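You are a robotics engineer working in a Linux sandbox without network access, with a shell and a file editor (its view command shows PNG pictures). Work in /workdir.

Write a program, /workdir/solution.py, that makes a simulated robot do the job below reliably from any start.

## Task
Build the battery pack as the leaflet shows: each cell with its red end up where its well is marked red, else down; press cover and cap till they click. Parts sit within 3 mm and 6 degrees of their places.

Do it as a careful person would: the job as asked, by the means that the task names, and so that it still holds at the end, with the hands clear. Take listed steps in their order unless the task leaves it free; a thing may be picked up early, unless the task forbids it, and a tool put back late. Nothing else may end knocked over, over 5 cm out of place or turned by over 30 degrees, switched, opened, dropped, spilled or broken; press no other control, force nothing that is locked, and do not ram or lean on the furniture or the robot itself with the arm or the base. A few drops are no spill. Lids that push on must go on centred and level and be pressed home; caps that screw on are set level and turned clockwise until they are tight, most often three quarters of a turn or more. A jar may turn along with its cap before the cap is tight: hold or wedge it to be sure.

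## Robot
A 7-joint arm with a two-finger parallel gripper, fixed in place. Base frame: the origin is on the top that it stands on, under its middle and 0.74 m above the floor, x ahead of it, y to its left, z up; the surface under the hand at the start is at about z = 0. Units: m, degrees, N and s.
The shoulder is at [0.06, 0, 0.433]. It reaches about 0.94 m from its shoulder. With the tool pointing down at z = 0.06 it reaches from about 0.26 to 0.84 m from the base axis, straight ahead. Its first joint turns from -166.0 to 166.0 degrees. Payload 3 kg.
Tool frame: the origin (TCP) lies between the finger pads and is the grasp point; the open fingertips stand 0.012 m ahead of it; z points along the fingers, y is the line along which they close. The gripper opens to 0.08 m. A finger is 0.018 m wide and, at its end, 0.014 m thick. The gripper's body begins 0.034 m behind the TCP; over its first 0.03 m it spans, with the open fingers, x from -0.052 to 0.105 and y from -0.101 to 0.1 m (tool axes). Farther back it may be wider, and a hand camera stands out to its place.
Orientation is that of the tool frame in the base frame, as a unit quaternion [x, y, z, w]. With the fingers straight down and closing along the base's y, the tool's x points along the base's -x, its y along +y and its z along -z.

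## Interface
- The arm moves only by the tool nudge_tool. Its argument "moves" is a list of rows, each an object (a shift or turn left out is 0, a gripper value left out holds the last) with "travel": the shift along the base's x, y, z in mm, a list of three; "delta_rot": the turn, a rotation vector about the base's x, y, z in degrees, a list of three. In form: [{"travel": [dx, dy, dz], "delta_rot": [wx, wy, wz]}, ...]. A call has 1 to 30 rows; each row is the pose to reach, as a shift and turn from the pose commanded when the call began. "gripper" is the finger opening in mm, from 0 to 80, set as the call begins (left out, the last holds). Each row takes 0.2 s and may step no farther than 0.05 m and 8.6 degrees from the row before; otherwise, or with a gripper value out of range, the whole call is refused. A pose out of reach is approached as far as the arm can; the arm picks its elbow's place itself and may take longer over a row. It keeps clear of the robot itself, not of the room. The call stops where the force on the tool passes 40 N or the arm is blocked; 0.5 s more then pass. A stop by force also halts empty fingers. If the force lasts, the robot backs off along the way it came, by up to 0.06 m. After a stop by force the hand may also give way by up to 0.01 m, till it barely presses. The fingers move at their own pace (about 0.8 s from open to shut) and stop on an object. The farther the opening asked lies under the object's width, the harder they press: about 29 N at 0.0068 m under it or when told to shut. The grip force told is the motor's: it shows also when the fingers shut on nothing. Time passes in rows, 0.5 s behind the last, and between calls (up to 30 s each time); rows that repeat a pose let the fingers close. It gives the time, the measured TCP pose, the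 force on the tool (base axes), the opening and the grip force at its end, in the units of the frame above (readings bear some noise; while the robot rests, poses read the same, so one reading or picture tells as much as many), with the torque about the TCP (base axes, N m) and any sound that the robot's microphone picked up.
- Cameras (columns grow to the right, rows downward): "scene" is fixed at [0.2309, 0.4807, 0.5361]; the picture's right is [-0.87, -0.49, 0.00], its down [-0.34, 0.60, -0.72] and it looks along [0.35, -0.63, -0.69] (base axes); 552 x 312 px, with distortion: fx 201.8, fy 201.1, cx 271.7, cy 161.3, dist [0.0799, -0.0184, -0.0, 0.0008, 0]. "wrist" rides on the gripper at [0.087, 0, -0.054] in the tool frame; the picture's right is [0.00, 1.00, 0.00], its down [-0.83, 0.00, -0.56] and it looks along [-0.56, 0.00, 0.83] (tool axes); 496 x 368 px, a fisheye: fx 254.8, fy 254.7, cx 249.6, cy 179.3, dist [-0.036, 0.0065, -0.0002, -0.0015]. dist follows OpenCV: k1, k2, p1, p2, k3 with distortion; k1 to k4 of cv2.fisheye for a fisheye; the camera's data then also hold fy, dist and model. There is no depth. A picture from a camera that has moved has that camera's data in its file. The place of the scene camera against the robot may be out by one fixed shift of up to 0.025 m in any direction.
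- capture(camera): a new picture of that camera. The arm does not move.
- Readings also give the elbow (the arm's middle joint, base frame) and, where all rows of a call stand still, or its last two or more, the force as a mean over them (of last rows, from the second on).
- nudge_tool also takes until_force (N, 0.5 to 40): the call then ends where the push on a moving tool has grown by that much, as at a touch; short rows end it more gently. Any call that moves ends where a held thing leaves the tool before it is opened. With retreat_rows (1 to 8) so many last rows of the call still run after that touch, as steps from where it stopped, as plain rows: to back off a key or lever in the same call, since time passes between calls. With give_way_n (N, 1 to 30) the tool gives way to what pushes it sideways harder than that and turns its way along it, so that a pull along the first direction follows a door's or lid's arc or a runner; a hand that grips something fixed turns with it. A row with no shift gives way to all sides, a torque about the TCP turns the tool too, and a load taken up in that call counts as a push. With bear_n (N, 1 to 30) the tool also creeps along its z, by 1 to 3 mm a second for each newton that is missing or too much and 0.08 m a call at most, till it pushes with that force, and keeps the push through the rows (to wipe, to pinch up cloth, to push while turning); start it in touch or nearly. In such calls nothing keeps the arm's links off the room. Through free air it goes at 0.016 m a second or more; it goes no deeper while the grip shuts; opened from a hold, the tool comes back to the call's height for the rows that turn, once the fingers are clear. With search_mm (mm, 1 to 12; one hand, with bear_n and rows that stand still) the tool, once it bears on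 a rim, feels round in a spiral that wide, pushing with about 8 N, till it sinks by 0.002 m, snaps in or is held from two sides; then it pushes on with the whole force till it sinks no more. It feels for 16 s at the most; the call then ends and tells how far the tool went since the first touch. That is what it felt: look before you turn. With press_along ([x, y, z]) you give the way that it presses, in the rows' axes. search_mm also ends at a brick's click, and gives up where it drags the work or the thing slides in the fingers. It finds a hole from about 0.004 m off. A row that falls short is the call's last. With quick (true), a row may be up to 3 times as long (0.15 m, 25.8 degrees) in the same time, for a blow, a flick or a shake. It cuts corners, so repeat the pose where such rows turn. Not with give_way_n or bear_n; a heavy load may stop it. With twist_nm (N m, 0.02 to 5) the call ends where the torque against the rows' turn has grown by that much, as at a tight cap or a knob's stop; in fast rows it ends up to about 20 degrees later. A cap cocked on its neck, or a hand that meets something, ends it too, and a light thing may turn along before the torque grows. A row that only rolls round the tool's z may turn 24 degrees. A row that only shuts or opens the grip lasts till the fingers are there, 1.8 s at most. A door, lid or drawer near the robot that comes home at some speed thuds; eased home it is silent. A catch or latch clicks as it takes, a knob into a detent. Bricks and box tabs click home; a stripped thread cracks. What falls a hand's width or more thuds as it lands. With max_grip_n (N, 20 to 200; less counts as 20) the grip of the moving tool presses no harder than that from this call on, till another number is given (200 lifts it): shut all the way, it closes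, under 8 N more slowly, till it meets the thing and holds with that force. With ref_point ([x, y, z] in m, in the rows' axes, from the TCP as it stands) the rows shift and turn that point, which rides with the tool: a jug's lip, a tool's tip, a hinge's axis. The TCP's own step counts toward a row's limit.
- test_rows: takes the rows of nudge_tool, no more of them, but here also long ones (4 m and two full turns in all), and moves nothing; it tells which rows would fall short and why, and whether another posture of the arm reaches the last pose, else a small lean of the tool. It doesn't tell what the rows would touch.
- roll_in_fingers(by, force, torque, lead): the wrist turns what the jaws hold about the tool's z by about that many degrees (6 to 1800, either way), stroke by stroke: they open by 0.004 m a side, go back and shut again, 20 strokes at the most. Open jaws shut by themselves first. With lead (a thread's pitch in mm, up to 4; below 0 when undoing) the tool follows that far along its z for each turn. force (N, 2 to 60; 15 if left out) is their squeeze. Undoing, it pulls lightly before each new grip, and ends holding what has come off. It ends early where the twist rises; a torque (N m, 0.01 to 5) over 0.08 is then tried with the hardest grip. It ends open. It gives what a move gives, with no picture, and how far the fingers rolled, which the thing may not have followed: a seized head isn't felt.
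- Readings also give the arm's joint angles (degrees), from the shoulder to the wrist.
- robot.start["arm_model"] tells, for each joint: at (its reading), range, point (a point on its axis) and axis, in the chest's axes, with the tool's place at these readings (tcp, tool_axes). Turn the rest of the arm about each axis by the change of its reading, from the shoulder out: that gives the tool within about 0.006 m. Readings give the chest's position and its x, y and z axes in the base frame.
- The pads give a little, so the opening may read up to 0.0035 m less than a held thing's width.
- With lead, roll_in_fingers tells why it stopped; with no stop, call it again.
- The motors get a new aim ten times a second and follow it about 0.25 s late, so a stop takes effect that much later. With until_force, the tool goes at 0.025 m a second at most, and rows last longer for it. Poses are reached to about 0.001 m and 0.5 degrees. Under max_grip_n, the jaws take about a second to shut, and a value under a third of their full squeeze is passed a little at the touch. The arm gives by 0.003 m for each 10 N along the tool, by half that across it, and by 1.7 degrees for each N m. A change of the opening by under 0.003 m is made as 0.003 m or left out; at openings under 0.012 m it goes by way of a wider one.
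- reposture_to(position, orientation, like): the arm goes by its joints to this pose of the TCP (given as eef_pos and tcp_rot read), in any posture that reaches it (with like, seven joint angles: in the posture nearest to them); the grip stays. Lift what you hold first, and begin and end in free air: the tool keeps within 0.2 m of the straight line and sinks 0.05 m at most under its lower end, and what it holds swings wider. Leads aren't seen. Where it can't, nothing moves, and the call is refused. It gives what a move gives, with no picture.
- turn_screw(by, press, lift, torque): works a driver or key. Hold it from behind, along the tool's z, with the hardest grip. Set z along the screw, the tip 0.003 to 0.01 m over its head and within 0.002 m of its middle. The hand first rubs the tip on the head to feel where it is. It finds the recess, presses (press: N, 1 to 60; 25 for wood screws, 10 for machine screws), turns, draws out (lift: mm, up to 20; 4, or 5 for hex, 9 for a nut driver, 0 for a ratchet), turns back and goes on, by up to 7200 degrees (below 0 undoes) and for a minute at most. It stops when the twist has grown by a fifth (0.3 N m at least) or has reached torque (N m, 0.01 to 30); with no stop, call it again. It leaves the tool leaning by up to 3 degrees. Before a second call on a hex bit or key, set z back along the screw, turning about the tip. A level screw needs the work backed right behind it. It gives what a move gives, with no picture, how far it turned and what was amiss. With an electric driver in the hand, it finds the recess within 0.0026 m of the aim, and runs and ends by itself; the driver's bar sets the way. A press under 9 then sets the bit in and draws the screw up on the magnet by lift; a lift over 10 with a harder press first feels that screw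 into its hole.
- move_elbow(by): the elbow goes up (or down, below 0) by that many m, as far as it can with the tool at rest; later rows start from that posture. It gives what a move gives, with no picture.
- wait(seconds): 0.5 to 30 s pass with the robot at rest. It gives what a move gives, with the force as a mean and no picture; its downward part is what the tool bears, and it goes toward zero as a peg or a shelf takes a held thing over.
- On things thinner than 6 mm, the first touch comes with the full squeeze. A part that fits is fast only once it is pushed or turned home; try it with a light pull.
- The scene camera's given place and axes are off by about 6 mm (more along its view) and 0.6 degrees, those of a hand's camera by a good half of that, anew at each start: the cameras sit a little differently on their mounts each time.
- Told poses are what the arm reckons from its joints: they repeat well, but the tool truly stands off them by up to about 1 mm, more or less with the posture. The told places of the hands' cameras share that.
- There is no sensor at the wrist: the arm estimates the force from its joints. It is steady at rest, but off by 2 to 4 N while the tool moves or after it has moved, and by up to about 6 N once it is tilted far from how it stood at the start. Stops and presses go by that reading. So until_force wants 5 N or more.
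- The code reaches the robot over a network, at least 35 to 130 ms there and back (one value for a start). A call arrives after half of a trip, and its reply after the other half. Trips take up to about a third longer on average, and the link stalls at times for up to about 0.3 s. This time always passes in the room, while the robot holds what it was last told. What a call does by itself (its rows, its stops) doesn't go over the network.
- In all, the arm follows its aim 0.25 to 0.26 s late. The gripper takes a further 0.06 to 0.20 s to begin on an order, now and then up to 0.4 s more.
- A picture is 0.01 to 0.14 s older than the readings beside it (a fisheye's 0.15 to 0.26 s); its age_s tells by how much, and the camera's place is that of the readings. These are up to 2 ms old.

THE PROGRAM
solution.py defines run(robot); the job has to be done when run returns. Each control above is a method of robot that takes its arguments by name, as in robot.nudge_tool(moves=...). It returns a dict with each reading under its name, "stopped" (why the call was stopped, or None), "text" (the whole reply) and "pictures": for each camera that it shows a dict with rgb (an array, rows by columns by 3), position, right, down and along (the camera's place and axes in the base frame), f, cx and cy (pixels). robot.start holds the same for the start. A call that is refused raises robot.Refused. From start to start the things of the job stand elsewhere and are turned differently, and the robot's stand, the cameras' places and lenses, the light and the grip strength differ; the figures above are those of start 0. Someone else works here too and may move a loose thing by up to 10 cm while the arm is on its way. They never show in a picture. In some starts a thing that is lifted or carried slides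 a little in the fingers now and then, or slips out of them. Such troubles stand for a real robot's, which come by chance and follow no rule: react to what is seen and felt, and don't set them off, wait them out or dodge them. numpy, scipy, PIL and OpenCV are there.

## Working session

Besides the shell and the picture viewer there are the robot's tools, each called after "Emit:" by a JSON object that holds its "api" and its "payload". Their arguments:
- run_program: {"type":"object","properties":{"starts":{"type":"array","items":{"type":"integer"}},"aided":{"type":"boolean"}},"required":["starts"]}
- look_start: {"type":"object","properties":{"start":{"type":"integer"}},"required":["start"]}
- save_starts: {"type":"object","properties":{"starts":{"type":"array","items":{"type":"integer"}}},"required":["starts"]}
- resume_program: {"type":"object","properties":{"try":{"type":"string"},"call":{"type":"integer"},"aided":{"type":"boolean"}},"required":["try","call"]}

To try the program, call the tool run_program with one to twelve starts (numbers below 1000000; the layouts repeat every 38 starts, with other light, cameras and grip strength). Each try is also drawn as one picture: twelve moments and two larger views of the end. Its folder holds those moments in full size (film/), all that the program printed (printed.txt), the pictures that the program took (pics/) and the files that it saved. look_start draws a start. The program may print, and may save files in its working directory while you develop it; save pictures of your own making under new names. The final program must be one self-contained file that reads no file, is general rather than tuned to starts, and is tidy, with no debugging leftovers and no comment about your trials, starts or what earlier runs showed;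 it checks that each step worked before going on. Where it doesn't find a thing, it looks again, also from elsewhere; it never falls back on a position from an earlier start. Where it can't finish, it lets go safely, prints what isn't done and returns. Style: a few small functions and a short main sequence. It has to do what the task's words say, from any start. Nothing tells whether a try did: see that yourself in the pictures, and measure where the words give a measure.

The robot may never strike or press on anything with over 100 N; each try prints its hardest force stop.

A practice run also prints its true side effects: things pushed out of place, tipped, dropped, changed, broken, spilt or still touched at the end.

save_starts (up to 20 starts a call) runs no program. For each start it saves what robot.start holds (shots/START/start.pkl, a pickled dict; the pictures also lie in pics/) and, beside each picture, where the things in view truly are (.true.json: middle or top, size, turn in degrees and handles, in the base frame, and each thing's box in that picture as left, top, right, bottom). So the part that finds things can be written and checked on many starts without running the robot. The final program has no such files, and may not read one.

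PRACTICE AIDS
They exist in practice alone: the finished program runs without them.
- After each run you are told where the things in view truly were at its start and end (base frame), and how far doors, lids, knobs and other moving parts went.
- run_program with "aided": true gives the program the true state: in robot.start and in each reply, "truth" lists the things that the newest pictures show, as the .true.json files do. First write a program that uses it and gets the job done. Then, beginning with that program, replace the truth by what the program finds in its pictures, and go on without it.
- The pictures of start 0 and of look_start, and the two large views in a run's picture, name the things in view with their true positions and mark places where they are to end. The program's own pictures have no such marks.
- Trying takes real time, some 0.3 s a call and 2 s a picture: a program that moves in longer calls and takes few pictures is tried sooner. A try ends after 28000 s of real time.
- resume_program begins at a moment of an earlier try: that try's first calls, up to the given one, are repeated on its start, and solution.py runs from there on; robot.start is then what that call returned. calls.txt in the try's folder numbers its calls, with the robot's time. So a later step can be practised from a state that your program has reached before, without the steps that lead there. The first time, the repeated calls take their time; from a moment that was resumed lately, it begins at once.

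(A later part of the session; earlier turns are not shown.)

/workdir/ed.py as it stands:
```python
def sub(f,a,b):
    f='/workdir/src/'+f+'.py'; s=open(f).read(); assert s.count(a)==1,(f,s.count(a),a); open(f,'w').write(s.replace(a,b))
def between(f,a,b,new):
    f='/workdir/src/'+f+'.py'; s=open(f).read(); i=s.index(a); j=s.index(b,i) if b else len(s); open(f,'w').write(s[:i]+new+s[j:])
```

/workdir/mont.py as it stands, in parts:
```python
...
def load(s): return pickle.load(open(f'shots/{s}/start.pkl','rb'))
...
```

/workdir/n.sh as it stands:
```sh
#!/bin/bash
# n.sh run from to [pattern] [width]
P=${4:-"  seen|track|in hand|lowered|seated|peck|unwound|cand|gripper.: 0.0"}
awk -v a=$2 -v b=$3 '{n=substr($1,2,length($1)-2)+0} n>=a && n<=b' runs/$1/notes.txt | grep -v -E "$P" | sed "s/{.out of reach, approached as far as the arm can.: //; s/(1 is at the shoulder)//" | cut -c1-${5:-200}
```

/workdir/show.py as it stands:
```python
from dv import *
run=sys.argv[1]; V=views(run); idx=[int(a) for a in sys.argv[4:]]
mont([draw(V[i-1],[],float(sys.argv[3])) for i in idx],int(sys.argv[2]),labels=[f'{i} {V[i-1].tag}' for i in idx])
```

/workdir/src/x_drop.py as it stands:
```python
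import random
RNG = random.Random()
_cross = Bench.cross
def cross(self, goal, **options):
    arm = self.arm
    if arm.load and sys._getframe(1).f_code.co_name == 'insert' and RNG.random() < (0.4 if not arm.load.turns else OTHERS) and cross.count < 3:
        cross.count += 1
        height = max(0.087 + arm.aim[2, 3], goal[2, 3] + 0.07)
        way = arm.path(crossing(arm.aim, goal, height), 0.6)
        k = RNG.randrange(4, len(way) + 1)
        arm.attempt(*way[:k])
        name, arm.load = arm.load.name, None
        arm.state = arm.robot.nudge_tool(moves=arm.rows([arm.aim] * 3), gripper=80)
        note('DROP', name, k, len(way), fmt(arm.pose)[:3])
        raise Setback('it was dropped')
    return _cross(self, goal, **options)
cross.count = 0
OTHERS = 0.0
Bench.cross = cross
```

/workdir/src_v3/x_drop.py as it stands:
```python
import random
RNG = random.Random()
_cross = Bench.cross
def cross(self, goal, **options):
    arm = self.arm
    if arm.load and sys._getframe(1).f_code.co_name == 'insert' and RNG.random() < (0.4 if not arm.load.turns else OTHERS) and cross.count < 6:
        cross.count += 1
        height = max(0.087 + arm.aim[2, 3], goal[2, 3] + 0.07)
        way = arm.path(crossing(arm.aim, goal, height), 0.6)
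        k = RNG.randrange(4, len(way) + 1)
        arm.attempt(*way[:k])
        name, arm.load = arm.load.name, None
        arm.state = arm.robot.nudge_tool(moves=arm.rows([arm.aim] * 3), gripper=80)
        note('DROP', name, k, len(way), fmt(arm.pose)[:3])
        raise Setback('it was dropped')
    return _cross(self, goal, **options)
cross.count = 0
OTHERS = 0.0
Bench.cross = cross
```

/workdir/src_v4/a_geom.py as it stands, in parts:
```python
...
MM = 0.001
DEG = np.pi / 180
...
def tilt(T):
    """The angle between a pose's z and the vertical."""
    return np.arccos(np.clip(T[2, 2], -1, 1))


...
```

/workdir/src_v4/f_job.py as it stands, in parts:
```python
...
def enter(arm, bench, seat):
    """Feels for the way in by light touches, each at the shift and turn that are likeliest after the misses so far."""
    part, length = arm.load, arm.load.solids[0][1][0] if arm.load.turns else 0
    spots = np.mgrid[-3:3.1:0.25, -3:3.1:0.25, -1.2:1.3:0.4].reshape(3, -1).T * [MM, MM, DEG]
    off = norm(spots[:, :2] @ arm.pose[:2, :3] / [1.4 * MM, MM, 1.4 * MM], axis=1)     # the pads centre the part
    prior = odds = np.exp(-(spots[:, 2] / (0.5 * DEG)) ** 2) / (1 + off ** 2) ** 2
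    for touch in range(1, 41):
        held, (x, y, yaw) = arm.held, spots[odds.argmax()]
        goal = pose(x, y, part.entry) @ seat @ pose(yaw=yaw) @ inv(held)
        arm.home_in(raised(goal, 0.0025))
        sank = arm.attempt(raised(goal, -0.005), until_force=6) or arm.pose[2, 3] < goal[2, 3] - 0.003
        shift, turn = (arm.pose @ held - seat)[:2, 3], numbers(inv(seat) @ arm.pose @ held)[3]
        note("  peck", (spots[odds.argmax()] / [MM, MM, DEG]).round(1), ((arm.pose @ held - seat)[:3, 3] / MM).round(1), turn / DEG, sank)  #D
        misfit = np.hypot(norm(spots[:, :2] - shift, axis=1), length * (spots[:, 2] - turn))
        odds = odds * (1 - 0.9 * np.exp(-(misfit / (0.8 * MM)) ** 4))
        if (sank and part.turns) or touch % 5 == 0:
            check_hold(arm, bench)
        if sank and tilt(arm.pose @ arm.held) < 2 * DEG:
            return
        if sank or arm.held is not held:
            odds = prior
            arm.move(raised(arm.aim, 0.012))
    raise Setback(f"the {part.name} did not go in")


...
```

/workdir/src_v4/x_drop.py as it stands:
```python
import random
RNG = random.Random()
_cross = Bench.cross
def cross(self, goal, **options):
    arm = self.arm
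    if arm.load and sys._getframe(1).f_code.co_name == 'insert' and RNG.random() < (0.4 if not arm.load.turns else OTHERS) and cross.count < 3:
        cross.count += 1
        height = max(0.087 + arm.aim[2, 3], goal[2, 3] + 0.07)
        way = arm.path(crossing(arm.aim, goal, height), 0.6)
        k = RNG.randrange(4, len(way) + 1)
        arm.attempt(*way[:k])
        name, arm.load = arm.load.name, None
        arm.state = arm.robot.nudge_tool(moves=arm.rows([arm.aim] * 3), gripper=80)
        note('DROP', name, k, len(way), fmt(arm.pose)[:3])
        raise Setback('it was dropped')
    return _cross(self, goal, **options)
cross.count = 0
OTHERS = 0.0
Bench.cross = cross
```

```bash
cd /workdir; ./n.sh 032_start101 10 16 "seen|mv t" 150; ./n.sh 032_start106 10 16 "seen|mv t" 150; ./n.sh 032_start102 66 80 "seen|zzz" 170;  ./n.sh 032_start103 66 80 "zzz" 170
```

```text
[11]   near [52.6, 340.5, -0.0, 144.2, 0.0, 0.0] 0.89
[12]   gripped [0.4, -0.1, -1.0, -0.0, 0.1, 0.4] 0.82
[13]   in hand [0.2, -0.1, -0.3, -0.0, 0.1, 0.0] 0.73
[13]   in hand [0.2, -0.1, -0.3, -0.1, 0.2, 0.1] 0.73
[13]   track case [-0.2, -0.1, -0.0, 0.0] 0.83
[13]   peck [0. 0. 0.] [ 0.1 -0.6 17.5] -0.27 False
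[13]   peck [-0.2  0.2  0. ] [-0.1  0.2 16.8] -0.27 False
[13]   peck [1. 0. 0.] [ 1.3  0.1 17.3] 0.30 False
[13]   peck [-1.  0.  0.] [-1.2 -0.5 16.9] 0.30 False
[13]   peck [-1.   0.5  0. ] [-1.2  0.6 18.1] -0.27 False
[14]   in hand [0.1, -0.1, -0.3, -0.0, 0.4, 0.0] 0.81
[14]   in hand [0.1, -0.1, -0.4, -0.0, 0.5, 0.1] 0.81
[14]   SLID [0.1, -0.1, -0.3, -0.0, 0.4, -0.0] 0.66
[14]   peck [0. 0. 0.] [-0.4  0.2 17. ] 0.07 False
[14]   peck [0.5 0.  0. ] [ 1.   0.1 17.2] 0.07 False
[14]   peck [ 0.2 -0.5  0. ] [ 0.8 -0.9 17.8] 0.07 False
[14]   peck [ 0.  -0.5  0. ] [-0.3 -0.2 12.9] 0.07 True
[15]   in hand [0.0, 0.0, -0.1, -0.0, -0.2, 0.0] 0.76
[15]   in hand [0.1, 0.0, -0.1, 0.0, -0.2, 0.3] 0.76
[15]   lowered [-0.2, 0.6, -0.3, 0.1, 0.1, 0.1]
[16]   seated [-0.4, -0.0, -0.4, 0.1, 0.1, -0.1] 0.96
[16]   track case [-0.3, 0.3, -0.0, 0.0] 0.71
[16] == red-up cell [-39.0, 13.0, 0.0]
[16]   plan red-up cell [347.9, 392.4, 0.0, 90.0, 0.0, 0.0] grasp [0.0, 0.0, 44.0, 0.0, 0.0, 0.0] cost 0.03 0.12 unreached 0 0 twists [  9. -35.]
[11]   near [489.1, 67.7, 0.0, 54.0, -0.0, 0.0] 0.84
[12]   gripped [-0.8, 0.5, 0.3, -0.1, -0.2, 0.1] 0.79
[13]   in hand [-0.5, 0.1, 0.2, 0.0, -0.4, -0.0] 0.76
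[13]   in hand [-0.4, 0.1, 0.2, 0.1, -0.4, 0.0] 0.77
[13]   track case [-0.1, 0.1, -0.0, -0.0] 0.78
[13]   peck [0. 0. 0.] [ 0.2  0.1 17.6] -0.12 False
[13]   peck [-0.8  0.   0. ] [-0.9  0.  17.9] -0.12 False
[13]   peck [-0.2 -0.8  0. ] [-0.5 -0.7 18.7] -0.12 False
[13]   peck [ 1.  -0.2  0. ] [ 1.3 -0.1 18.1] 0.45 False
[13]   peck [ 0.5 -0.8  0. ] [ 0.4 -1.7 16.9] -0.01 False
[14]   in hand [0.4, -0.1, -0.6, -0.0, 0.4, -0.0] 0.80
[14]   in hand [0.4, -0.1, -0.6, -0.0, 0.4, 0.3] 0.81
[14]   SLID [0.4, -0.1, -0.6, -0.0, 0.4, -0.0] 0.65
[14]   peck [0. 0. 0.] [-0.1  0.  17.9] 0.11 False
[14]   peck [0.8 0.  0. ] [ 0.9  0.3 18. ] -0.00 False
[14]   peck [-1.  0.  0.] [-1.2  0.6 18.2] 0.11 False
[14]   peck [ 0.5 -0.8  0. ] [ 0.7 -1.  17.7] -0.01 False
[14]   peck [-1.  -0.5  0. ] [-0.6 -0.2 12.9] -0.01 True
[15]   in hand [-0.2, 0.1, 0.1, -0.0, -0.3, 0.0] 0.79
[15]   in hand [-0.2, 0.0, 0.0, 0.1, -0.2, 0.3] 0.79
[15]   lowered [-1.0, -0.2, 0.1, -0.0, -0.1, 0.1]
[16]   seated [-0.6, -0.2, -0.2, 0.1, -0.1, 0.1] 0.94
[16]   track case [-0.4, -0.2, -0.0, -0.1] 0.67
[16] == red-up cell [-39.0, 13.0, 0.0]
[16]   plan red-up cell [352.1, 56.1, -0.0, 60.0, 0.0, 0.0] grasp [0.0, 0.0, 44.0, 0.0, 0.0, 0.0] cost 0.01 0.16 unreached 0 0 twists [ -4. -45.]
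[66]   in hand [1.6, 0.1, 0.1, 0.0, -0.9, 0.0] 0.64
[66]   in hand [2.1, 0.0, -0.2, 0.1, -0.8, 0.1] 0.58
[66]   SLID [1.6, 0.1, 0.1, 0.0, -0.9, -0.0] 0.49
[66]    mv t=328 {'until_force': 6} err [0.2 0.4 2.3] TOUCH  F [0.7, -0.4, 1.3] w 29.30 35.60
[66]   lowered [0.9, 0.5, 1.7, 0.0, 0.8, 0.2]
[66]    mv t=330 {'bear_n': 12, 'press_along': [0, 0, -1]} err [ 0.8  0.6 -0.4]   F [-3.6, 0.2, 10.8] w 29.30 36.30
[66]    mv t=333 {'bear_n': 20, 'press_along': [0, 0, -1]} err [ 0.2  0.7 -1.1]  {'heard': 'snap'} F [-8.3, -2.3, 20.8] w 29.30 36.10
[66]    mv t=335 {} err [-1.1 -0.8 -9. ]   F [-1.9, -0.8, 0.2] w 37.40 0.10
[67]   seated [1.0, 0.8, -0.1, 0.2, 0.2, -0.3] 0.64
[67]   track spacer [-0.5, -2.1, 14.3, -0.0] 0.00
[67] == cap [26.0, 0.0, 60.5]
[67]   plan cap [430.7, 105.3, -0.0, -31.5, 0.0, 0.0] grasp [0.0, 0.0, 17.0, 90.0, 0.0, 0.0] cost 11.12 0.07 unreached 0 0 twists [  2. -20.]
[69]   near [431.2, 104.9, -0.0, -31.1, 0.0, 0.0] 0.89
[69]    mv t=350 {'gripper': 0.0} err [-0.4  0.2  0.1]   F [-1.7, -1.7, 0.2] w 40.30 35.70
[70]   gripped [0.2, -0.0, -0.1, -0.4, -0.1, 0.2] 0.81
[71]   in hand [1.4, -0.0, -1.2, -0.0, -4.1, 0.0] 0.63
[71]   in hand [2.0, -0.1, -1.8, -0.1, -3.1, 1.1] 0.68
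[71]   track cover [0.4, -1.0, 32.0, 0.1] 0.54
[71]   peck [0. 0. 0.] [-0.3 -0.1  6.2] 0.04 True
[72]   in hand [1.3, -0.2, -1.1, -0.0, 2.6, 0.0] 0.77
[72]   in hand [1.8, 0.1, -1.5, -0.1, -6.7, 0.4] 0.80
[72]   SLID [1.3, -0.2, -1.1, -0.0, 2.6, 0.0] 0.62
[72]    mv t=360 {'until_force': 6} err [0.1 0.3 6.8] TOUCH  F [-0.8, -0.1, 2.4] w 40.30 36.00
[72]   peck [0. 0. 0.] [ 0.1  0.1 13.3] 0.03 False
[72]    mv t=362 {'until_force': 6} err [0.  0.  6.5] TOUCH  F [-1.3, -1.0, 2.4] w 40.30 36.70
[72]   peck [ 0.  -0.8  0. ] [ 0.  -0.7 13. ] 0.03 False
[72]    mv t=364 {'until_force': 6} err [ 0.3 -0.   6.8] TOUCH  F [-1.1, -1.6, 0.4] w 40.30 36.10
[72]   peck [-0.2  1.   0. ] [ 0.   1.  13.3] 0.03 False
[72]    mv t=366 {'until_force': 6} err [ 0.7 -0.   6.7] TOUCH  F [-1.6, -0.9, 1.4] w 40.30 35.90
[72]   peck [-0.8  0.   0. ] [-0.1 -0.1 13.2] 0.04 False
[73]   in hand [0.1, -0.1, -0.4, -0.0, -7.1, 0.0] 0.64
[73]   in hand [0.2, -0.0, -0.5, 0.3, -6.4, 1.8] 0.70
[73]    mv t=368 {'until_force': 6} err [ 0.2 -0.1  6.7] TOUCH  F [-1.3, -0.3, 1.2] w 40.30 35.80
[73]   peck [-0.8  0.5  0. ] [-0.6  0.3 13.2] 0.04 False
[73]    mv t=370 {'until_force': 6} err [-0.8 -0.1  6.7] TOUCH  F [-2.4, -0.9, 2.5] w 40.30 36.00
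[73]   peck [ 1.  -0.2  0. ] [ 0.2 -0.3 13.2] 0.03 False
[73]    mv t=372 {'until_force': 6} err [-0.1  0.5  6.9] TOUCH  F [-1.8, -1.9, 3.0] w 40.30 36.10
[73]   peck [1.  0.5 0. ] [ 0.9  1.  13.4] 0.03 False
[73]    mv t=374 {'until_force': 6} err [ 0.2 -0.4  6.6] TOUCH  F [-1.0, -0.9, 2.0] w 40.30 35.60
[73]   peck [-1.  -0.8  0. ] [-0.8 -1.2 13.1] -0.45 False
[73]   peck [ 0.2 -1.5  0. ] [-0.  -1.4  6.2] 0.20 True
[74]   in hand [1.2, 0.2, -1.4, -0.0, -12.7, 0.0] 0.64
[74]   in hand [0.8, 0.1, -0.9, 0.4, -14.6, 1.7] 0.65
[74]    mv t=377 {'until_force': 6} err [0.3 0.3 3.3] TOUCH  F [-1.3, -1.2, 2.5] w 40.30 35.70
[74]   lowered [0.5, -1.3, 2.3, 0.0, 0.1, -0.2]
[74]    mv t=379 {'bear_n': 12, 'press_along': [0, 0, -1]} err [ 0.2 -0.  -1.6]  {'heard': 'snap'} F [-0.2, 0.4, 12.7] w 40.30 36.20
[74]    mv t=382 {} err [-0.2 -0.1 -5. ]   F [-1.5, 1.2, -0.3] w 48.10 0.00
[75]   seated [0.1, -0.4, 0.1, 0.8, 0.3, -0.1] 0.91
[75]   track cover [0.2, -1.1, 32.0, 0.2] 0.68
[75] cpu 48.35
[66]   in hand [0.0, -0.1, 0.0, 0.0, 0.4, 0.0] 0.75
[66]   in hand [0.0, -0.2, -0.0, 0.2, 0.2, -0.1] 0.78
[66]    mv t=326 {'until_force': 6} err [0.8 0.3 2.2] TOUCH  F [-1.9, 1.2, 2.5] w 29.70 29.10
[66]   lowered [0.5, 0.6, 1.3, -0.2, 0.2, 0.2]
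[66]    mv t=328 {'bear_n': 12, 'press_along': [0, 0, -1]} err [ 0.7  0.6 -0.3]   F [-2.8, -1.1, 11.5] w 29.70 29.70
[66]    mv t=330 {'bear_n': 20, 'press_along': [0, 0, -1]} err [-0.5  0.2 -1.1]  {'heard': 'snap'} F [-4.9, -1.7, 19.8] w 29.70 28.70
[66]    mv t=334 {} err [-0.2 -0.6 -6.9]   F [-0.8, 1.6, -0.8] w 37.40 0.10
[67]   seated [-0.5, 1.2, -0.1, -0.3, -0.0, 0.4] 0.82
[67]   track spacer [1.8, -1.7, 14.3, 0.2] 0.00
[67] == cap [26.0, 0.0, 60.5]
[67]   plan cap [157.4, 255.2, -0.0, 43.7, 0.0, 0.0] grasp [0.0, 0.0, 17.0, 0.0, 45.0, 0.0] cost 4.05 2.49 unreached 0 0 twists [70. 70.]
[68]   seen cap [157.5, 255.5, 0.0, -136.4, 0.0, 0.0] 1.00
[69]   near [159.5, 255.7, 0.0, 42.8, 0.0, 0.0] 0.00
[69] SETBACK the cap is not where it was seen [157.7, 255.9, 38.8, -136.2, -45.0, -179.8]
[72]   seen cell stand [280.3, 167.9, 0.0, 18.3, 0.0, 0.0] 0.87
[72]   seen cap [231.4, 295.4, 0.0, -127.3, 0.0, 0.0] 0.74
[72] == cap [26.0, 0.0, 60.5]
[72]   plan cap [231.4, 295.4, 0.0, 52.7, 0.0, 0.0] grasp [0.0, 0.0, 17.0, 90.0, 0.0, 0.0] cost 0.13 0.07 unreached 0 0 twists [-38. -20.]
[73]   seen cap [231.6, 295.3, -0.0, -127.3, 0.0, 0.0] 0.98
[74]   near [231.2, 295.7, 0.0, 52.4, 0.0, 0.0] 0.91
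[74]    mv t=376 {'gripper': 0.0} err [-0.   0.   0.2]   F [-1.8, 0.9, 1.8] w 40.30 29.00
[75]   gripped [0.1, 0.2, -0.2, -0.3, 0.0, -0.1] 0.88
[76]   in hand [0.2, -0.2, -0.1, -0.0, 1.0, 0.0] 0.84
[76]   in hand [0.4, -0.2, -0.3, 0.0, 1.2, 0.1] 0.82
[76]   track cover [0.9, -0.4, 32.0, -0.1] 0.55
[76]   peck [0. 0. 0.] [-0.4  0.3  6.5] 0.15 True
[77]   in hand [-0.1, -0.1, 0.2, -0.0, 0.6, 0.0] 0.76
[77]   in hand [-0.1, -0.1, 0.1, -0.1, 0.7, 0.0] 0.80
[77]    mv t=386 {'until_force': 6} err [ 0.3 -0.2  2. ] TOUCH  F [-2.0, 0.7, 0.9] w 40.30 29.20
[77]   lowered [0.4, -0.2, 1.0, 0.1, -0.2, -0.0]
[77]    mv t=388 {'bear_n': 12, 'press_along': [0, 0, -1]} err [ 0.2  0.1 -1.1]  {'heard': 'snap'} F [-4.7, -0.7, 12.1] w 40.30 28.70
[77]    mv t=391 {} err [-0.7 -0.3 -4.1]   F [-1.1, 0.8, -0.7] w 48.30 0.00
[78]   seated [0.3, -0.6, 0.8, 0.7, 0.3, -0.8] 0.91
[78]   track cover [1.0, -0.3, 32.0, -0.0] 0.68
[78] cpu 49.06
```

```bash
cd /workdir; python - <<'EOF'
from ed import *
sub('f_job','if sank and tilt(arm.pose @ arm.held) < 2 * DEG:','if sank and length * tilt(arm.pose @ arm.held) < 2 * MM:')
s=open('src/x_drop.py').read()
s=s.replace("(0.4 if not arm.load.turns else OTHERS) and cross.count < 3","(0.0 if not arm.load.turns else OTHERS) and arm.load not in cross.done").replace("OTHERS = 0.0","OTHERS = 0.6\ncross.done = []").replace("cross.count += 1","cross.done.append(arm.load)")
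open('src/x_drop2.py','w').write(s)
EOF
python build.py f_job x_drop2
```

```text
1246 lines
```

Emit:
{"api": "run_program", "payload": {"starts": [112,113,114,115,116,117,118,119], "aided": true}}

```text
start 112: the program ran to its end; ended at 1330 s after 565 calls; force stops 0; side effects: none; picture: runs/033_start112/film.png
truly, at the start (base frame, m): cell spacer middle [0.204, 0.341, 0.026], turned -1.0 degrees; battery cell middle [0.399, 0.093, 0.022], turned 62.0 degrees; battery cell middle [0.261, 0.204, 0.027], turned -179.0 degrees; battery cell middle [0.334, 0.246, 0.022], turned -53.0 degrees; battery cell middle [0.316, 0.151, 0.027], turned -179.0 degrees; battery cell middle [0.628, 0.151, 0.027], turned 169.0 degrees; battery cell middle [0.635, 0.045, 0.022], turned 141.0 degrees; battery cell middle [0.638, 0.204, 0.027], turned 169.0 degrees; battery cell middle [0.556, 0.322, 0.022], turned 110.0 degrees; link board middle [0.458, 0.323, 0.023], turned -177.0 degrees; battery cover middle [0.535, 0.015, 0.036], turned 111.0 degrees; terminal cap middle [0.354, 0.341, 0.008], turned 86.0 degrees; cell stand middle [0.289, 0.178, 0.009], turned 1.0 degrees; battery pack leaflet middle [0.46, 0.524, 0.133], turned 0.0 degrees; battery case middle [0.463, 0.2, 0.021], turned 0.0 degrees
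truly, at the end (base frame, m): cell spacer middle [0.461, 0.198, 0.04], turned -180.0 degrees; link board middle [0.461, 0.199, 0.08], turned 0.0 degrees; battery cover middle [0.614, -0.007, 0.033], turned 22.0 degrees; terminal cap middle [0.354, 0.341, 0.008], turned 86.0 degrees; cell stand middle [0.66, 0.172, 0.009], turned -11.0 degrees; battery case middle [0.463, 0.199, 0.021], turned 0.0 degrees; battery pack leaflet middle [0.46, 0.524, 0.133], turned 0.0 degrees; upper drill shell middle [0.853, 0.22, 0.015], turned 0.0 degrees; cell stand middle [0.289, 0.178, 0.009], turned 1.0 degrees
Trying again, as it was dropped.
Trying again, as it was dropped.
Trying again, as it was dropped.
Trying again, as no cover was found.
Trying again, as no cover was found.
Trying again, as no cover was found.
Trying again, as no cover was found.
Trying again, as no cover was found.
Trying again, as no cover was found.
Trying again, as no cover was found.
Stopped, as no cover was found. Still to be put in: cover, cap.

start 113: the program ran to its end; ended at 616 s after 369 calls; force stops 0; side effects: none; picture: runs/033_start113/film.png
truly, at the start (base frame, m): cell spacer middle [0.358, 0.328, 0.026], turned -119.0 degrees; battery cell middle [0.366, 0.01, 0.027], turned -147.0 degrees; battery cell middle [0.336, 0.055, 0.027], turned -147.0 degrees; battery cell middle [0.348, 0.163, 0.022], turned 122.0 degrees; battery cell middle [0.411, 0.04, 0.027], turned -147.0 degrees; battery cell middle [0.602, 0.006, 0.027], turned -143.0 degrees; battery cell middle [0.705, 0.031, 0.022], turned -113.0 degrees; battery cell middle [0.569, 0.049, 0.027], turned -143.0 degrees; battery cell middle [0.66, 0.178, 0.022], turned 178.0 degrees;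 link board middle [0.549, 0.358, 0.023], turned 105.0 degrees; battery cover middle [0.695, 0.345, 0.036], turned 30.0 degrees; terminal cap middle [0.221, 0.279, 0.008], turned -114.0 degrees; battery case middle [0.463, 0.2, 0.021], turned 0.0 degrees; battery pack leaflet middle [0.481, 0.529, 0.133], turned 0.0 degrees; cell stand middle [0.374, 0.048, 0.009], turned 33.0 degrees; cell stand middle [0.607, 0.044, 0.009], turned 37.0 degrees
truly, at the end (base frame, m): cell spacer middle [0.46, 0.198, 0.04], turned -180.0 degrees; battery cell middle [0.473, 0.211, 0.036], turned -117.0 degrees; battery cell middle [0.473, 0.185, 0.036], turned -117.0 degrees; battery cell middle [0.421, 0.211, 0.036], turned -178.0 degrees; battery cell middle [0.421, 0.185, 0.035], turned -146.0 degrees; battery cell middle [0.499, 0.123, 0.011], turned 61.0 degrees; battery cell middle [0.499, 0.186, 0.036], turned -21.0 degrees; battery cell middle [0.447, 0.212, 0.036], turned -121.0 degrees; battery cell middle [0.447, 0.185, 0.035], turned -152.0 degrees; link board middle [0.549, 0.358, 0.023], turned 105.0 degrees; battery cover middle [0.695, 0.345, 0.036], turned 30.0 degrees; terminal cap middle [0.221, 0.279, 0.008], turned -114.0 degrees; battery case middle [0.462, 0.199, 0.021], turned 0.0 degrees; cell stand middle [0.607, 0.044, 0.009], turned 37.0 degrees; cell stand middle [0.373, 0.048, 0.009], turned 33.0 degrees; upper drill shell middle [0.853, 0.22, 0.015], turned 0.0 degrees
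Trying again, as the red-up cell slipped from the fingers.
Trying again, as the white-up cell slipped from the fingers.
Trying again, as the white-up cell slipped from the fingers.
Trying again, as the hand can't get at the white-up cell.
Trying again, as the hand met something over the white-up cell.
Trying again, as the hand can't get at the white-up cell.
Trying again, as the hand can't get at the white-up cell.
Trying again, as the hand can't get at the white-up cell.
Trying again, as the hand can't get at the white-up cell.
Trying again, as something is in the way of the white-up cell.
Stopped, as the hand can't get at the white-up cell. Still to be put in: cover, link board, white-up cell, cap.

start 114: the program ran to its end; ended at 1288 s after 562 calls; force stops 0; side effects: none; picture: runs/033_start114/film.png
truly, at the start (base frame, m): cell spacer middle [0.26, 0.076, 0.026], turned 151.0 degrees; battery cell middle [0.209, 0.213, 0.027], turned 178.0 degrees; battery cell middle [0.211, 0.267, 0.027], turned 178.0 degrees; battery cell middle [0.302, 0.41, 0.022], turned -150.0 degrees; battery cell middle [0.263, 0.21, 0.027], turned 178.0 degrees; battery cell middle [0.531, 0.103, 0.027], turned 178.0 degrees; battery cell middle [0.658, 0.228, 0.022], turned 109.0 degrees; battery cell middle [0.533, 0.157, 0.027], turned 178.0 degrees; battery cell middle [0.538, 0.397, 0.022], turned -161.0 degrees; link board middle [0.302, 0.338, 0.023], turned -6.0 degrees; battery cover middle [0.64, 0.42, 0.036], turned -93.0 degrees; terminal cap middle [0.411, 0.143, 0.008], turned 35.0 degrees; battery pack leaflet middle [0.354, 0.579, 0.133], turned 0.0 degrees; cell stand middle [0.237, 0.239, 0.009], turned -2.0 degrees
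truly, at the end (base frame, m): cell spacer middle [0.41, 0.25, 0.04], turned 180.0 degrees; battery cell middle [0.423, 0.264, 0.035], turned 87.0 degrees; battery cell middle [0.449, 0.263, 0.035], turned 145.0 degrees; battery cell middle [0.37, 0.263, 0.035], turned -125.0 degrees; battery cell middle [0.371, 0.238, 0.035], turned 147.0 degrees; battery cell middle [0.423, 0.238, 0.035], turned -150.0 degrees; battery cell middle [0.449, 0.236, 0.035], turned 168.0 degrees; battery cell middle [0.397, 0.264, 0.035], turned -146.0 degrees; battery cell middle [0.397, 0.238, 0.035], turned 169.0 degrees; link board middle [0.379, 0.154, 0.023], turned 6.0 degrees; battery cover middle [0.417, 0.431, 0.032], turned 22.0 degrees; terminal cap middle [0.405, 0.107, 0.008], turned 40.0 degrees; battery case middle [0.413, 0.251, 0.021], turned 0.0 degrees; cell stand middle [0.558, 0.129, 0.009], turned -3.0 degrees; upper drill shell middle [0.803, 0.27, 0.015], turned 0.0 degrees; battery pack leaflet middle [0.354, 0.579, 0.133], turned 0.0 degrees
Trying again, as it was dropped.
Trying again, as it was dropped.
Trying again, as no cover was found.
Trying again, as no cover was found.
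Trying again, as no cover was found.
Trying again, as no cover was found.
Trying again, as no cover was found.
Trying again, as no cover was found.
Trying again, as no cover was found.
Stopped, as no cover was found. Still to be put in: cover, cap.

start 115: the program ran to its end; ended at 413 s after 333 calls; force stops 0; side effects: none; picture: runs/033_start115/film.png
truly, at the start (base frame, m): cell spacer middle [0.607, 0.361, 0.026], turned -163.0 degrees; battery cell middle [0.343, -0.006, 0.022], turned 38.0 degrees; battery cell middle [0.274, 0.198, 0.027], turned -171.0 degrees; battery cell middle [0.317, 0.372, 0.022], turned -133.0 degrees; battery cell middle [0.336, 0.154, 0.027], turned -171.0 degrees; battery cell middle [0.591, 0.203, 0.027], turned -164.0 degrees; battery cell middle [0.741, 0.108, 0.022], turned 110.0 degrees; battery cell middle [0.577, 0.254, 0.027], turned -164.0 degrees; battery cell middle [0.685, 0.104, 0.022], turned 133.0 degrees; link board middle [0.463, 0.331, 0.023], turned 78.0 degrees; battery cover middle [0.515, 0.082, 0.036], turned -161.0 degrees; terminal cap middle [0.227, 0.321, 0.008], turned 12.0 degrees; battery case middle [0.463, 0.2, 0.021], turned 0.0 degrees; cell stand middle [0.305, 0.176, 0.009], turned 9.0 degrees
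truly, at the end (base frame, m): battery cover middle [0.461, 0.199, 0.068], turned 0.0 degrees; terminal cap middle [0.487, 0.2, 0.1], turned 1.0 degrees; battery case middle [0.463, 0.199, 0.021], turned 0.0 degrees; cell stand middle [0.61, 0.236, 0.009], turned 16.0 degrees; cell stand middle [0.305, 0.176, 0.009], turned 10.0 degrees; battery pack leaflet middle [0.46, 0.524, 0.133], turned 0.0 degrees; upper drill shell middle [0.853, 0.22, 0.015], turned 0.0 degrees
Trying again, as the red-up cell is not where it was seen.
The battery pack is built.

start 116: the program ran to its end; ended at 751 s after 682 calls; force stops 4, the hardest at 46 N; side effects: none; picture: runs/033_start116/film.png
truly, at the start (base frame, m): cell spacer middle [0.172, 0.322, 0.026], turned 80.0 degrees; battery cell middle [0.409, 0.076, 0.022], turned -147.0 degrees; battery cell middle [0.229, 0.218, 0.027], turned 169.0 degrees; battery cell middle [0.487, 0.101, 0.022], turned 96.0 degrees; battery cell middle [0.271, 0.154, 0.027], turned 169.0 degrees; battery cell middle [0.589, 0.03, 0.027], turned -173.0 degrees; battery cell middle [0.591, 0.231, 0.022], turned -6.0 degrees; battery cell middle [0.583, 0.084, 0.027], turned -173.0 degrees; battery cell middle [0.717, 0.179, 0.022], turned 98.0 degrees; link board middle [0.497, 0.351, 0.023], turned -159.0 degrees; battery cover middle [0.664, 0.328, 0.036], turned -48.0 degrees; terminal cap middle [0.34, 0.292, 0.008], turned 165.0 degrees; battery pack leaflet middle [0.473, 0.524, 0.133], turned -1.0 degrees; cell stand middle [0.25, 0.186, 0.009], turned -11.0 degrees; battery case middle [0.463, 0.2, 0.021], turned 0.0 degrees
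truly, at the end (base frame, m): battery cover middle [0.46, 0.2, 0.068], turned 0.0 degrees; terminal cap middle [0.48, 0.2, 0.112], turned 93.0 degrees; battery case middle [0.462, 0.2, 0.021], turned 0.0 degrees; cell stand middle [0.612, 0.06, 0.009], turned 7.0 degrees; battery pack leaflet middle [0.473, 0.524, 0.133], turned -1.0 degrees; upper drill shell middle [0.853, 0.22, 0.015], turned 0.0 degrees; cell stand middle [0.25, 0.186, 0.009], turned -11.0 degrees
Trying again, as it was dropped.
Trying again, as the red-up cell is not where it was seen.
Trying again, as it was dropped.
Trying again, as it was dropped.
Trying again, as the robot refused: row 1 steps farther than a row can; nothing moved.
Trying again, as the hand can't get at the cap.
Trying again, as the hand can't get at the cap.
Trying again, as the hand can't get at the cap.
Trying again, as the hand can't get at the cap.
Trying again, as the hand can't get at the cap.
Trying again, as the hand can't get at the cap.
Stopped, as the hand can't get at the cap. Still to be put in: cap.

start 117: the program ran to its end; ended at 674 s after 506 calls; force stops 0; side effects: none; picture: runs/033_start117/film.png
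truly, at the start (base frame, m): cell spacer middle [0.23, -0.162, 0.026], turned 92.0 degrees; battery cell middle [0.13, -0.245, 0.022], turned -112.0 degrees; battery cell middle [0.072, -0.255, 0.027], turned 88.0 degrees; battery cell middle [0.263, -0.322, 0.022], turned 14.0 degrees; battery cell middle [0.016, -0.307, 0.027], turned 88.0 degrees; battery cell middle [0.147, -0.526, 0.027], turned 117.0 degrees; battery cell middle [0.024, -0.465, 0.022], turned -59.0 degrees; battery cell middle [0.195, -0.502, 0.027], turned 117.0 degrees; battery cell middle [0.055, -0.521, 0.022], turned 159.0 degrees; link board middle [0.328, -0.447, 0.023], turned -106.0 degrees; battery cover middle [0.384, -0.587, 0.036], turned -39.0 degrees; terminal cap middle [0.354, -0.06, 0.008], turned 37.0 degrees; battery pack leaflet middle [0.512, -0.286, 0.133], turned -91.0 degrees; battery case middle [0.2, -0.363, 0.021], turned -90.0 degrees
truly, at the end (base frame, m): link board middle [0.199, -0.362, 0.08], turned -90.0 degrees; battery cover middle [0.199, -0.361, 0.068], turned -90.0 degrees; terminal cap middle [0.384, -0.361, 0.008], turned -38.0 degrees; battery pack leaflet middle [0.515, -0.286, 0.133], turned -91.0 degrees; battery case middle [0.199, -0.363, 0.021], turned -90.0 degrees; cell stand middle [0.183, -0.538, 0.009], turned -63.0 degrees; cell stand middle [0.044, -0.28, 0.009], turned -92.0 degrees
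Trying again, as the link board slipped from the fingers.
Trying again, as it was dropped.
Trying again, as it was dropped.
Trying again, as the hand met something over the cap.
Trying again, as the hand met something over the cap.
Trying again, as the hand can't get at the cap.
Trying again, as the hand can't get at the cap.
Trying again, as the hand can't get at the cap.
Trying again, as the hand can't get at the cap.
Trying again, as the hand can't get at the cap.
Stopped, as the hand can't get at the cap. Still to be put in: cap.

start 118: the program ran to its end; ended at 611 s after 447 calls; force stops 0; side effects: none; picture: runs/033_start118/film.png
truly, at the start (base frame, m): cell spacer middle [0.422, 0.009, 0.026], turned 64.0 degrees; battery cell middle [0.305, 0.046, 0.022], turned -167.0 degrees; battery cell middle [0.251, 0.185, 0.027], turned 165.0 degrees; battery cell middle [0.46, 0.233, 0.022], turned 180.0 degrees; battery cell middle [0.289, 0.119, 0.027], turned 165.0 degrees; battery cell middle [0.609, 0.089, 0.027], turned -173.0 degrees; battery cell middle [0.548, -0.006, 0.022], turned -112.0 degrees; battery cell middle [0.602, 0.142, 0.027], turned -173.0 degrees; battery cell middle [0.728, 0.079, 0.022], turned -13.0 degrees; link board middle [0.353, 0.289, 0.023], turned 112.0 degrees; battery cover middle [0.614, 0.272, 0.036], turned -135.0 degrees; terminal cap middle [0.14, 0.306, 0.008], turned -160.0 degrees; battery pack leaflet middle [0.433, 0.477, 0.133], turned 1.0 degrees; battery case middle [0.463, 0.15, 0.021], turned 0.0 degrees; cell stand middle [0.632, 0.119, 0.009], turned 7.0 degrees; cell stand middle [0.27, 0.152, 0.009], turned -15.0 degrees
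truly, at the end (base frame, m): battery cover middle [0.461, 0.149, 0.068], turned 0.0 degrees; terminal cap middle [0.487, 0.149, 0.1], turned 180.0 degrees; battery case middle [0.463, 0.149, 0.021], turned 0.0 degrees; cell stand middle [0.632, 0.119, 0.009], turned 7.0 degrees; cell stand middle [0.269, 0.151, 0.009], turned -15.0 degrees; battery pack leaflet middle [0.433, 0.477, 0.133], turned 1.0 degrees; upper drill shell middle [0.853, 0.17, 0.015], turned 0.0 degrees
Trying again, as it was dropped.
Trying again, as the red-up cell slipped from the fingers.
Trying again, as it was dropped.
Trying again, as it was dropped.
Trying again, as it was dropped.
The battery pack is built.

start 119: the program ran to its end; ended at 1558 s after 1344 calls; force stops 0; side effects: none; picture: runs/033_start119/film.png
truly, at the start (base frame, m): cell spacer middle [0.194, 0.373, 0.026], turned -121.0 degrees; battery cell middle [0.289, 0.016, 0.022], turned -6.0 degrees; battery cell middle [0.229, 0.138, 0.027], turned -167.0 degrees; battery cell middle [0.216, 0.278, 0.022], turned 12.0 degrees; battery cell middle [0.294, 0.098, 0.027], turned -167.0 degrees; battery cell middle [0.488, 0.195, 0.027], turned 169.0 degrees; battery cell middle [0.493, 0.023, 0.022], turned -82.0 degrees; battery cell middle [0.498, 0.248, 0.027], turned 169.0 degrees; battery cell middle [0.54, 0.313, 0.022], turned 13.0 degrees; link board middle [0.324, 0.397, 0.023], turned -162.0 degrees; battery cover middle [0.545, 0.404, 0.036], turned -34.0 degrees; terminal cap middle [0.077, 0.354, 0.008], turned -123.0 degrees; battery pack leaflet middle [0.36, 0.574, 0.133], turned 0.0 degrees; battery case middle [0.363, 0.25, 0.021], turned 0.0 degrees; cell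 stand middle [0.262, 0.118, 0.009], turned 13.0 degrees; cell stand middle [0.519, 0.217, 0.009], turned -11.0 degrees
truly, at the end (base frame, m): link board middle [0.361, 0.25, 0.08], turned 0.0 degrees; battery cover middle [0.361, 0.251, 0.068], turned 0.0 degrees; terminal cap middle [0.465, 0.068, 0.008], turned -120.0 degrees; cell stand middle [0.519, 0.216, 0.009], turned -11.0 degrees; battery case middle [0.363, 0.251, 0.021], turned 0.0 degrees; cell stand middle [0.262, 0.118, 0.009], turned 13.0 degrees; upper drill shell middle [0.753, 0.271, 0.015], turned 0.0 degrees
Trying again, as it was dropped.
Trying again, as the red-up cell slipped from the fingers.
Trying again, as the white-up cell slipped from the fingers.
Trying again, as the white-up cell slipped from the fingers.
Trying again, as it was dropped.
Trying again, as it was dropped.
Trying again, as the cap is not where it was seen.
Trying again, as it was dropped.
Trying again, as the cap did not go in.
Trying again, as the cap did not go in.
Trying again, as the cap did not go in.
Trying again, as the cap did not go in.
Trying again, as the cap did not go in.
Trying again, as the cap did not go in.
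Stopped, as the cap did not go in. Still to be put in: cap.
```

```bash
cd /workdir; grep -h DROP runs/033*/notes.txt | cut -c1-70; ./n.sh 033_start114 56 76 "zzz|in hand|mv t" 150 | head -50
```

```text
[12] DROP spacer 22 27 [410.6, 249.0, 119.4]
[64] DROP link board 17 28 [467.1, 265.6, 169.2]
[76] DROP cover 14 18 [504.8, 154.4, 169.9]
[59] DROP link board 4 11 [326.9, 335.6, 143.9]
[71] DROP cover 15 16 [454.9, 261.0, 170.6]
[12] DROP spacer 12 18 [341.3, 286.5, 119.6]
[69] DROP link board 21 25 [487.8, 225.9, 169.2]
[87] DROP cap 12 14 [446.3, 232.9, 178.9]
[72] DROP cover 8 16 [325.7, -538.8, 169.5]
[89] DROP cap 21 24 [255.3, -339.1, 179.4]
[12] DROP spacer 5 12 [428.9, 25.1, 119.5]
[80] DROP link board 5 19 [342.8, 313.4, 169.8]
[92] DROP cover 8 21 [571.9, 227.2, 169.6]
[104] DROP cap 9 25 [176.5, 309.4, 179.2]
[12] DROP spacer 10 12 [324.1, 288.3, 120.0]
[94] DROP link board 11 30 [326.0, 358.4, 169.0]
[106] DROP cover 5 13 [545.9, 373.8, 169.8]
[122] DROP cap 21 23 [354.5, 289.5, 179.6]
[56]   seated [-0.2, -0.6, -0.0, 0.0, 0.0, -0.0] 0.79
[56]   track spacer [1.3, -2.1, 14.3, 0.2] 0.59
[56] == link board [0.0, 0.0, 43.0]
[56]   plan link board [301.8, 338.1, -0.0, -6.3, 0.0, -0.0] grasp [26.0, 0.0, 42.0, 90.0, 0.0, 0.0] cost 0.04 0.04 unreached 0 0 twists [ 13. -12.]
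[57]   seen link board [301.4, 338.0, 0.0, -6.5, 0.0, 0.0] 0.91
[58]   near [301.1, 338.4, 0.0, -6.4, 0.0, 0.0] 0.87
[59]   gripped [0.8, -0.1, -0.1, -0.1, -0.1, 0.1] 0.76
[59] DROP link board 4 11 [326.9, 335.6, 143.9]
[59] SETBACK it was dropped [326.9, 335.6, 143.9, -96.3, 0.1, -179.9]
[62]   seen cell stand [236.4, 238.7, 0.0, 87.4, 0.0, 0.0] 0.97
[62]   seen link board [301.2, 338.8, 0.0, -6.2, 0.0, 0.0] 0.93
[62] == link board [0.0, 0.0, 43.0]
[62]   plan link board [301.2, 338.8, 0.0, -6.2, 0.0, 0.0] grasp [26.0, 0.0, 42.0, 180.0, 0.0, 0.0] cost 0.27 0.36 unreached 0 0 twists [ -77. -102.]
[63]   seen cell stand [236.4, 238.5, 0.0, 87.5, 0.0, 0.0] 0.96
[63]   seen link board [301.0, 338.8, 0.0, -6.2, 0.0, 0.0] 0.91
[64]   near [300.4, 338.7, 0.0, -6.2, 0.0, 0.0] 0.80
[65]   gripped [-0.3, -0.2, 0.2, 0.1, -0.1, 0.1] 0.76
[66]   track spacer [1.5, -1.8, 14.3, 0.3] 0.60
[66]   peck [0. 0. 0.] [0.1 0.5 2.9] -0.17 True
[67]   lowered [-0.0, 0.2, -0.2, -0.2, 0.1, 0.1]
[68]   seated [-0.1, 0.3, -0.7, 0.2, 0.6, 0.3] 0.92
[68]   track spacer [1.7, -1.6, 14.3, 0.3] 0.75
[68] == cover [0.0, 0.0, 17.7]
[68]   plan cover [639.6, 420.4, -0.0, -92.9, 0.0, 0.0] grasp [26.0, 0.0, 68.0, 90.0, 0.0, 0.0] cost 0.29 0.04 unreached 0 0 twists [ 82. -12.]
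[69]   seen cover [639.7, 420.0, -0.0, -92.8, 0.0, -0.0] 0.74
[70]   near [639.8, 420.2, 0.0, -92.8, 0.0, -0.0] 0.85
[71]   gripped [-0.4, -0.3, -0.2, -0.0, -0.1, -0.3] 0.78
[71] DROP cover 15 16 [454.9, 261.0, 170.6]
[71] SETBACK it was dropped [454.9, 261.0, 170.6, -97.1, 0.1, 179.5]
[74]   seen cell stand [558.1, 128.8, -0.0, 87.5, 0.0, 0.0] 0.98
[74]   seen cap [405.0, 106.4, -0.0, -139.2, 0.0, 0.0] 0.80
[74] == cover [0.0, 0.0, 17.7]
```

```bash
cd /workdir; ./n.sh 033_start116 87 135 "zzz|in hand|track|cell stand" 200 | head -48; python show.py 033_start116 3 1.0 88 89 90 
```

```text
[87]   gripped [-0.6, 0.1, 0.4, -0.3, 0.2, -0.1] 0.81
[87] DROP cap 12 14 [446.3, 232.9, 178.9]
[87] SETBACK it was dropped [446.3, 232.9, 178.9, -94.1, -0.2, -180.0]
[90]   seen cap [566.3, 404.0, 0.0, 107.7, 0.0, 0.0] 0.59
[90] == cap [26.0, 0.0, 60.5]
[90]   plan cap [566.3, 404.0, 0.0, -72.3, 0.0, 0.0] grasp [0.0, 0.0, 17.0, 0.0, 45.0, 0.0] cost 12.13 2.49 unreached 0 0 twists [156.  70.]
[91]   seen cap [569.2, 402.2, 0.0, 18.3, 0.0, 0.0] 1.00
[92]   near [567.6, 400.0, 0.0, -72.2, 0.0, 0.0] 0.54
[92]    mv t=470 {'gripper': 0.0} err [-0.6  0.4 -0. ]   F [-0.1, -0.9, 2.5] w 40.30 38.90
[93]   gripped [0.1, -0.3, 0.1, -1.8, -0.1, 2.2] 0.43
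[94]   SLID [5.5, 0.5, 0.5, -0.4, -0.5, 0.4] 0.33
[94]    mv t=478 {'until_force': 6} err [0.8 0.7 9. ] TOUCH  F [1.1, 0.2, 3.2] w 40.30 39.00
[94]   peck [0. 0. 0.] [ 0.8  0.7 15.5] -0.02 False
[94]    mv t=480 {'until_force': 6} err [0.6 0.4 9. ] TOUCH  F [1.7, -1.4, 4.9] w 40.30 38.80
[94]   peck [0. 0. 0.] [ 0.6  0.4 15.5] -0.02 False
[94]    mv t=481 {'until_force': 6} err [0.5 0.1 9. ] TOUCH  F [1.7, -1.0, 4.3] w 40.30 39.60
[94]   peck [-0.2  0.   0. ] [ 0.2  0.1 15.5] -0.02 False
[94]    mv t=483 {'until_force': 6} err [-0.4 -0.6  8.8] TOUCH  F [2.5, -0.4, 3.5] w 40.30 38.30
[94]   peck [-0.8  0.   0. ] [-1.1 -0.6 15.3] 0.14 False
[94]    mv t=485 {'until_force': 6} err [-0.4 -0.7  8.8] TOUCH  F [1.5, -1.7, 3.1] w 40.30 38.40
[94]   peck [-0.8  0.2  0. ] [-1.2 -0.5 15.3] -0.02 False
[95]   SLID [3.8, -0.2, -0.4, -0.0, -9.0, 0.0] 0.40
[95]    mv t=488 {} err [0.9 0.3 5.5]   F [-2.0, -1.2, 21.7] w 40.30 39.00
[95]    mv t=488 {'until_force': 6} err [ 1.1  0.4 13.3] TOUCH  F [2.4, -0.9, 6.0] w 40.30 39.30
[95]   peck [0. 0. 0.] [ 1.2  0.4 19.8] -0.21 False
[95]    mv t=490 {} err [1.4 0.4 5.5]   F [1.9, -0.9, 19.6] w 40.30 38.60
[95]    mv t=490 {'until_force': 6} err [ 2.1  0.9 13. ] TOUCH  F [1.7, -1.0, 6.3] w 40.30 38.70
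[95]   peck [0. 0. 0.] [ 2.2  0.9 19.5] -0.15 False
[95]    mv t=491 {} err [3.1 0.9 4.8]   F [0.1, -0.8, 20.2] w 40.30 38.70
[95]    mv t=492 {'until_force': 6} err [ 3.2  0.8 12.6] TOUCH  F [2.2, 0.3, 6.9] w 40.30 39.30
[95]   peck [0. 0. 0.] [ 3.3  0.8 19. ] -0.21 False
[95]    mv t=493 {} err [2.9 0.9 4.8]   F [5.0, 0.5, 19.2] w 40.30 39.20
[95]    mv t=494 {'until_force': 6} err [ 3.4  1.1 12.6] TOUCH  F [1.8, -0.9, 6.9] w 40.30 38.80
[95]   peck [0. 0. 0.] [ 3.5  1.1 19.1] -0.21 False
[95]    mv t=495 {} err [3.6 1.1 4.6]   F [2.7, 0.7, 20.2] w 40.30 38.80
[95]    mv t=496 {'until_force': 6} err [ 3.4  1.  12.5] TOUCH  F [2.4, 0.4, 7.0] w 40.30 39.20
[95]   peck [0. 0. 0.] [ 3.5  1.  18.9] -0.20 False
[96]   SLID [-0.0, 0.0, -0.2, -0.0, -5.9, -0.0] 0.45
[96]    mv t=498 {} err [2.7 0.5 5.9]   F [1.8, 0.6, 18.6] w 40.30 38.70
[96]    mv t=499 {'until_force': 6} err [ 2.8  0.5 13.8] TOUCH  F [1.2, -0.1, 5.4] w 40.30 38.70
[96]   peck [0. 0. 0.] [ 2.9  0.6 20.2] -0.10 False
[96]    mv t=500 {} err [3.  0.5 5.7]   F [4.2, -0.4, 22.3] w 40.30 39.20
[96]    mv t=501 {'until_force': 6} err [ 3.7  0.6 13.4] TOUCH  F [2.5, -1.3, 6.7] w 40.30 38.50
[96]   peck [0. 0. 0.] [ 3.8  0.7 19.8] -0.20 False
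[96]    mv t=502 {} err [4.1 0.9 5.1]   F [3.2, -3.1, 21.1] w 40.30 39.10
[96]    mv t=503 {'until_force': 6} err [ 4.8  1.  12.7] TOUCH  F [2.3, -0.4, 6.8] w 40.30 38.50
[96]   peck [0. 0. 0.] [ 4.9  1.1 19.1] -0.14 False
[96]    mv t=504 {} err [5.1 1.  4.8]   F [4.2, 0.3, 18.5] w 40.30 38.50
```

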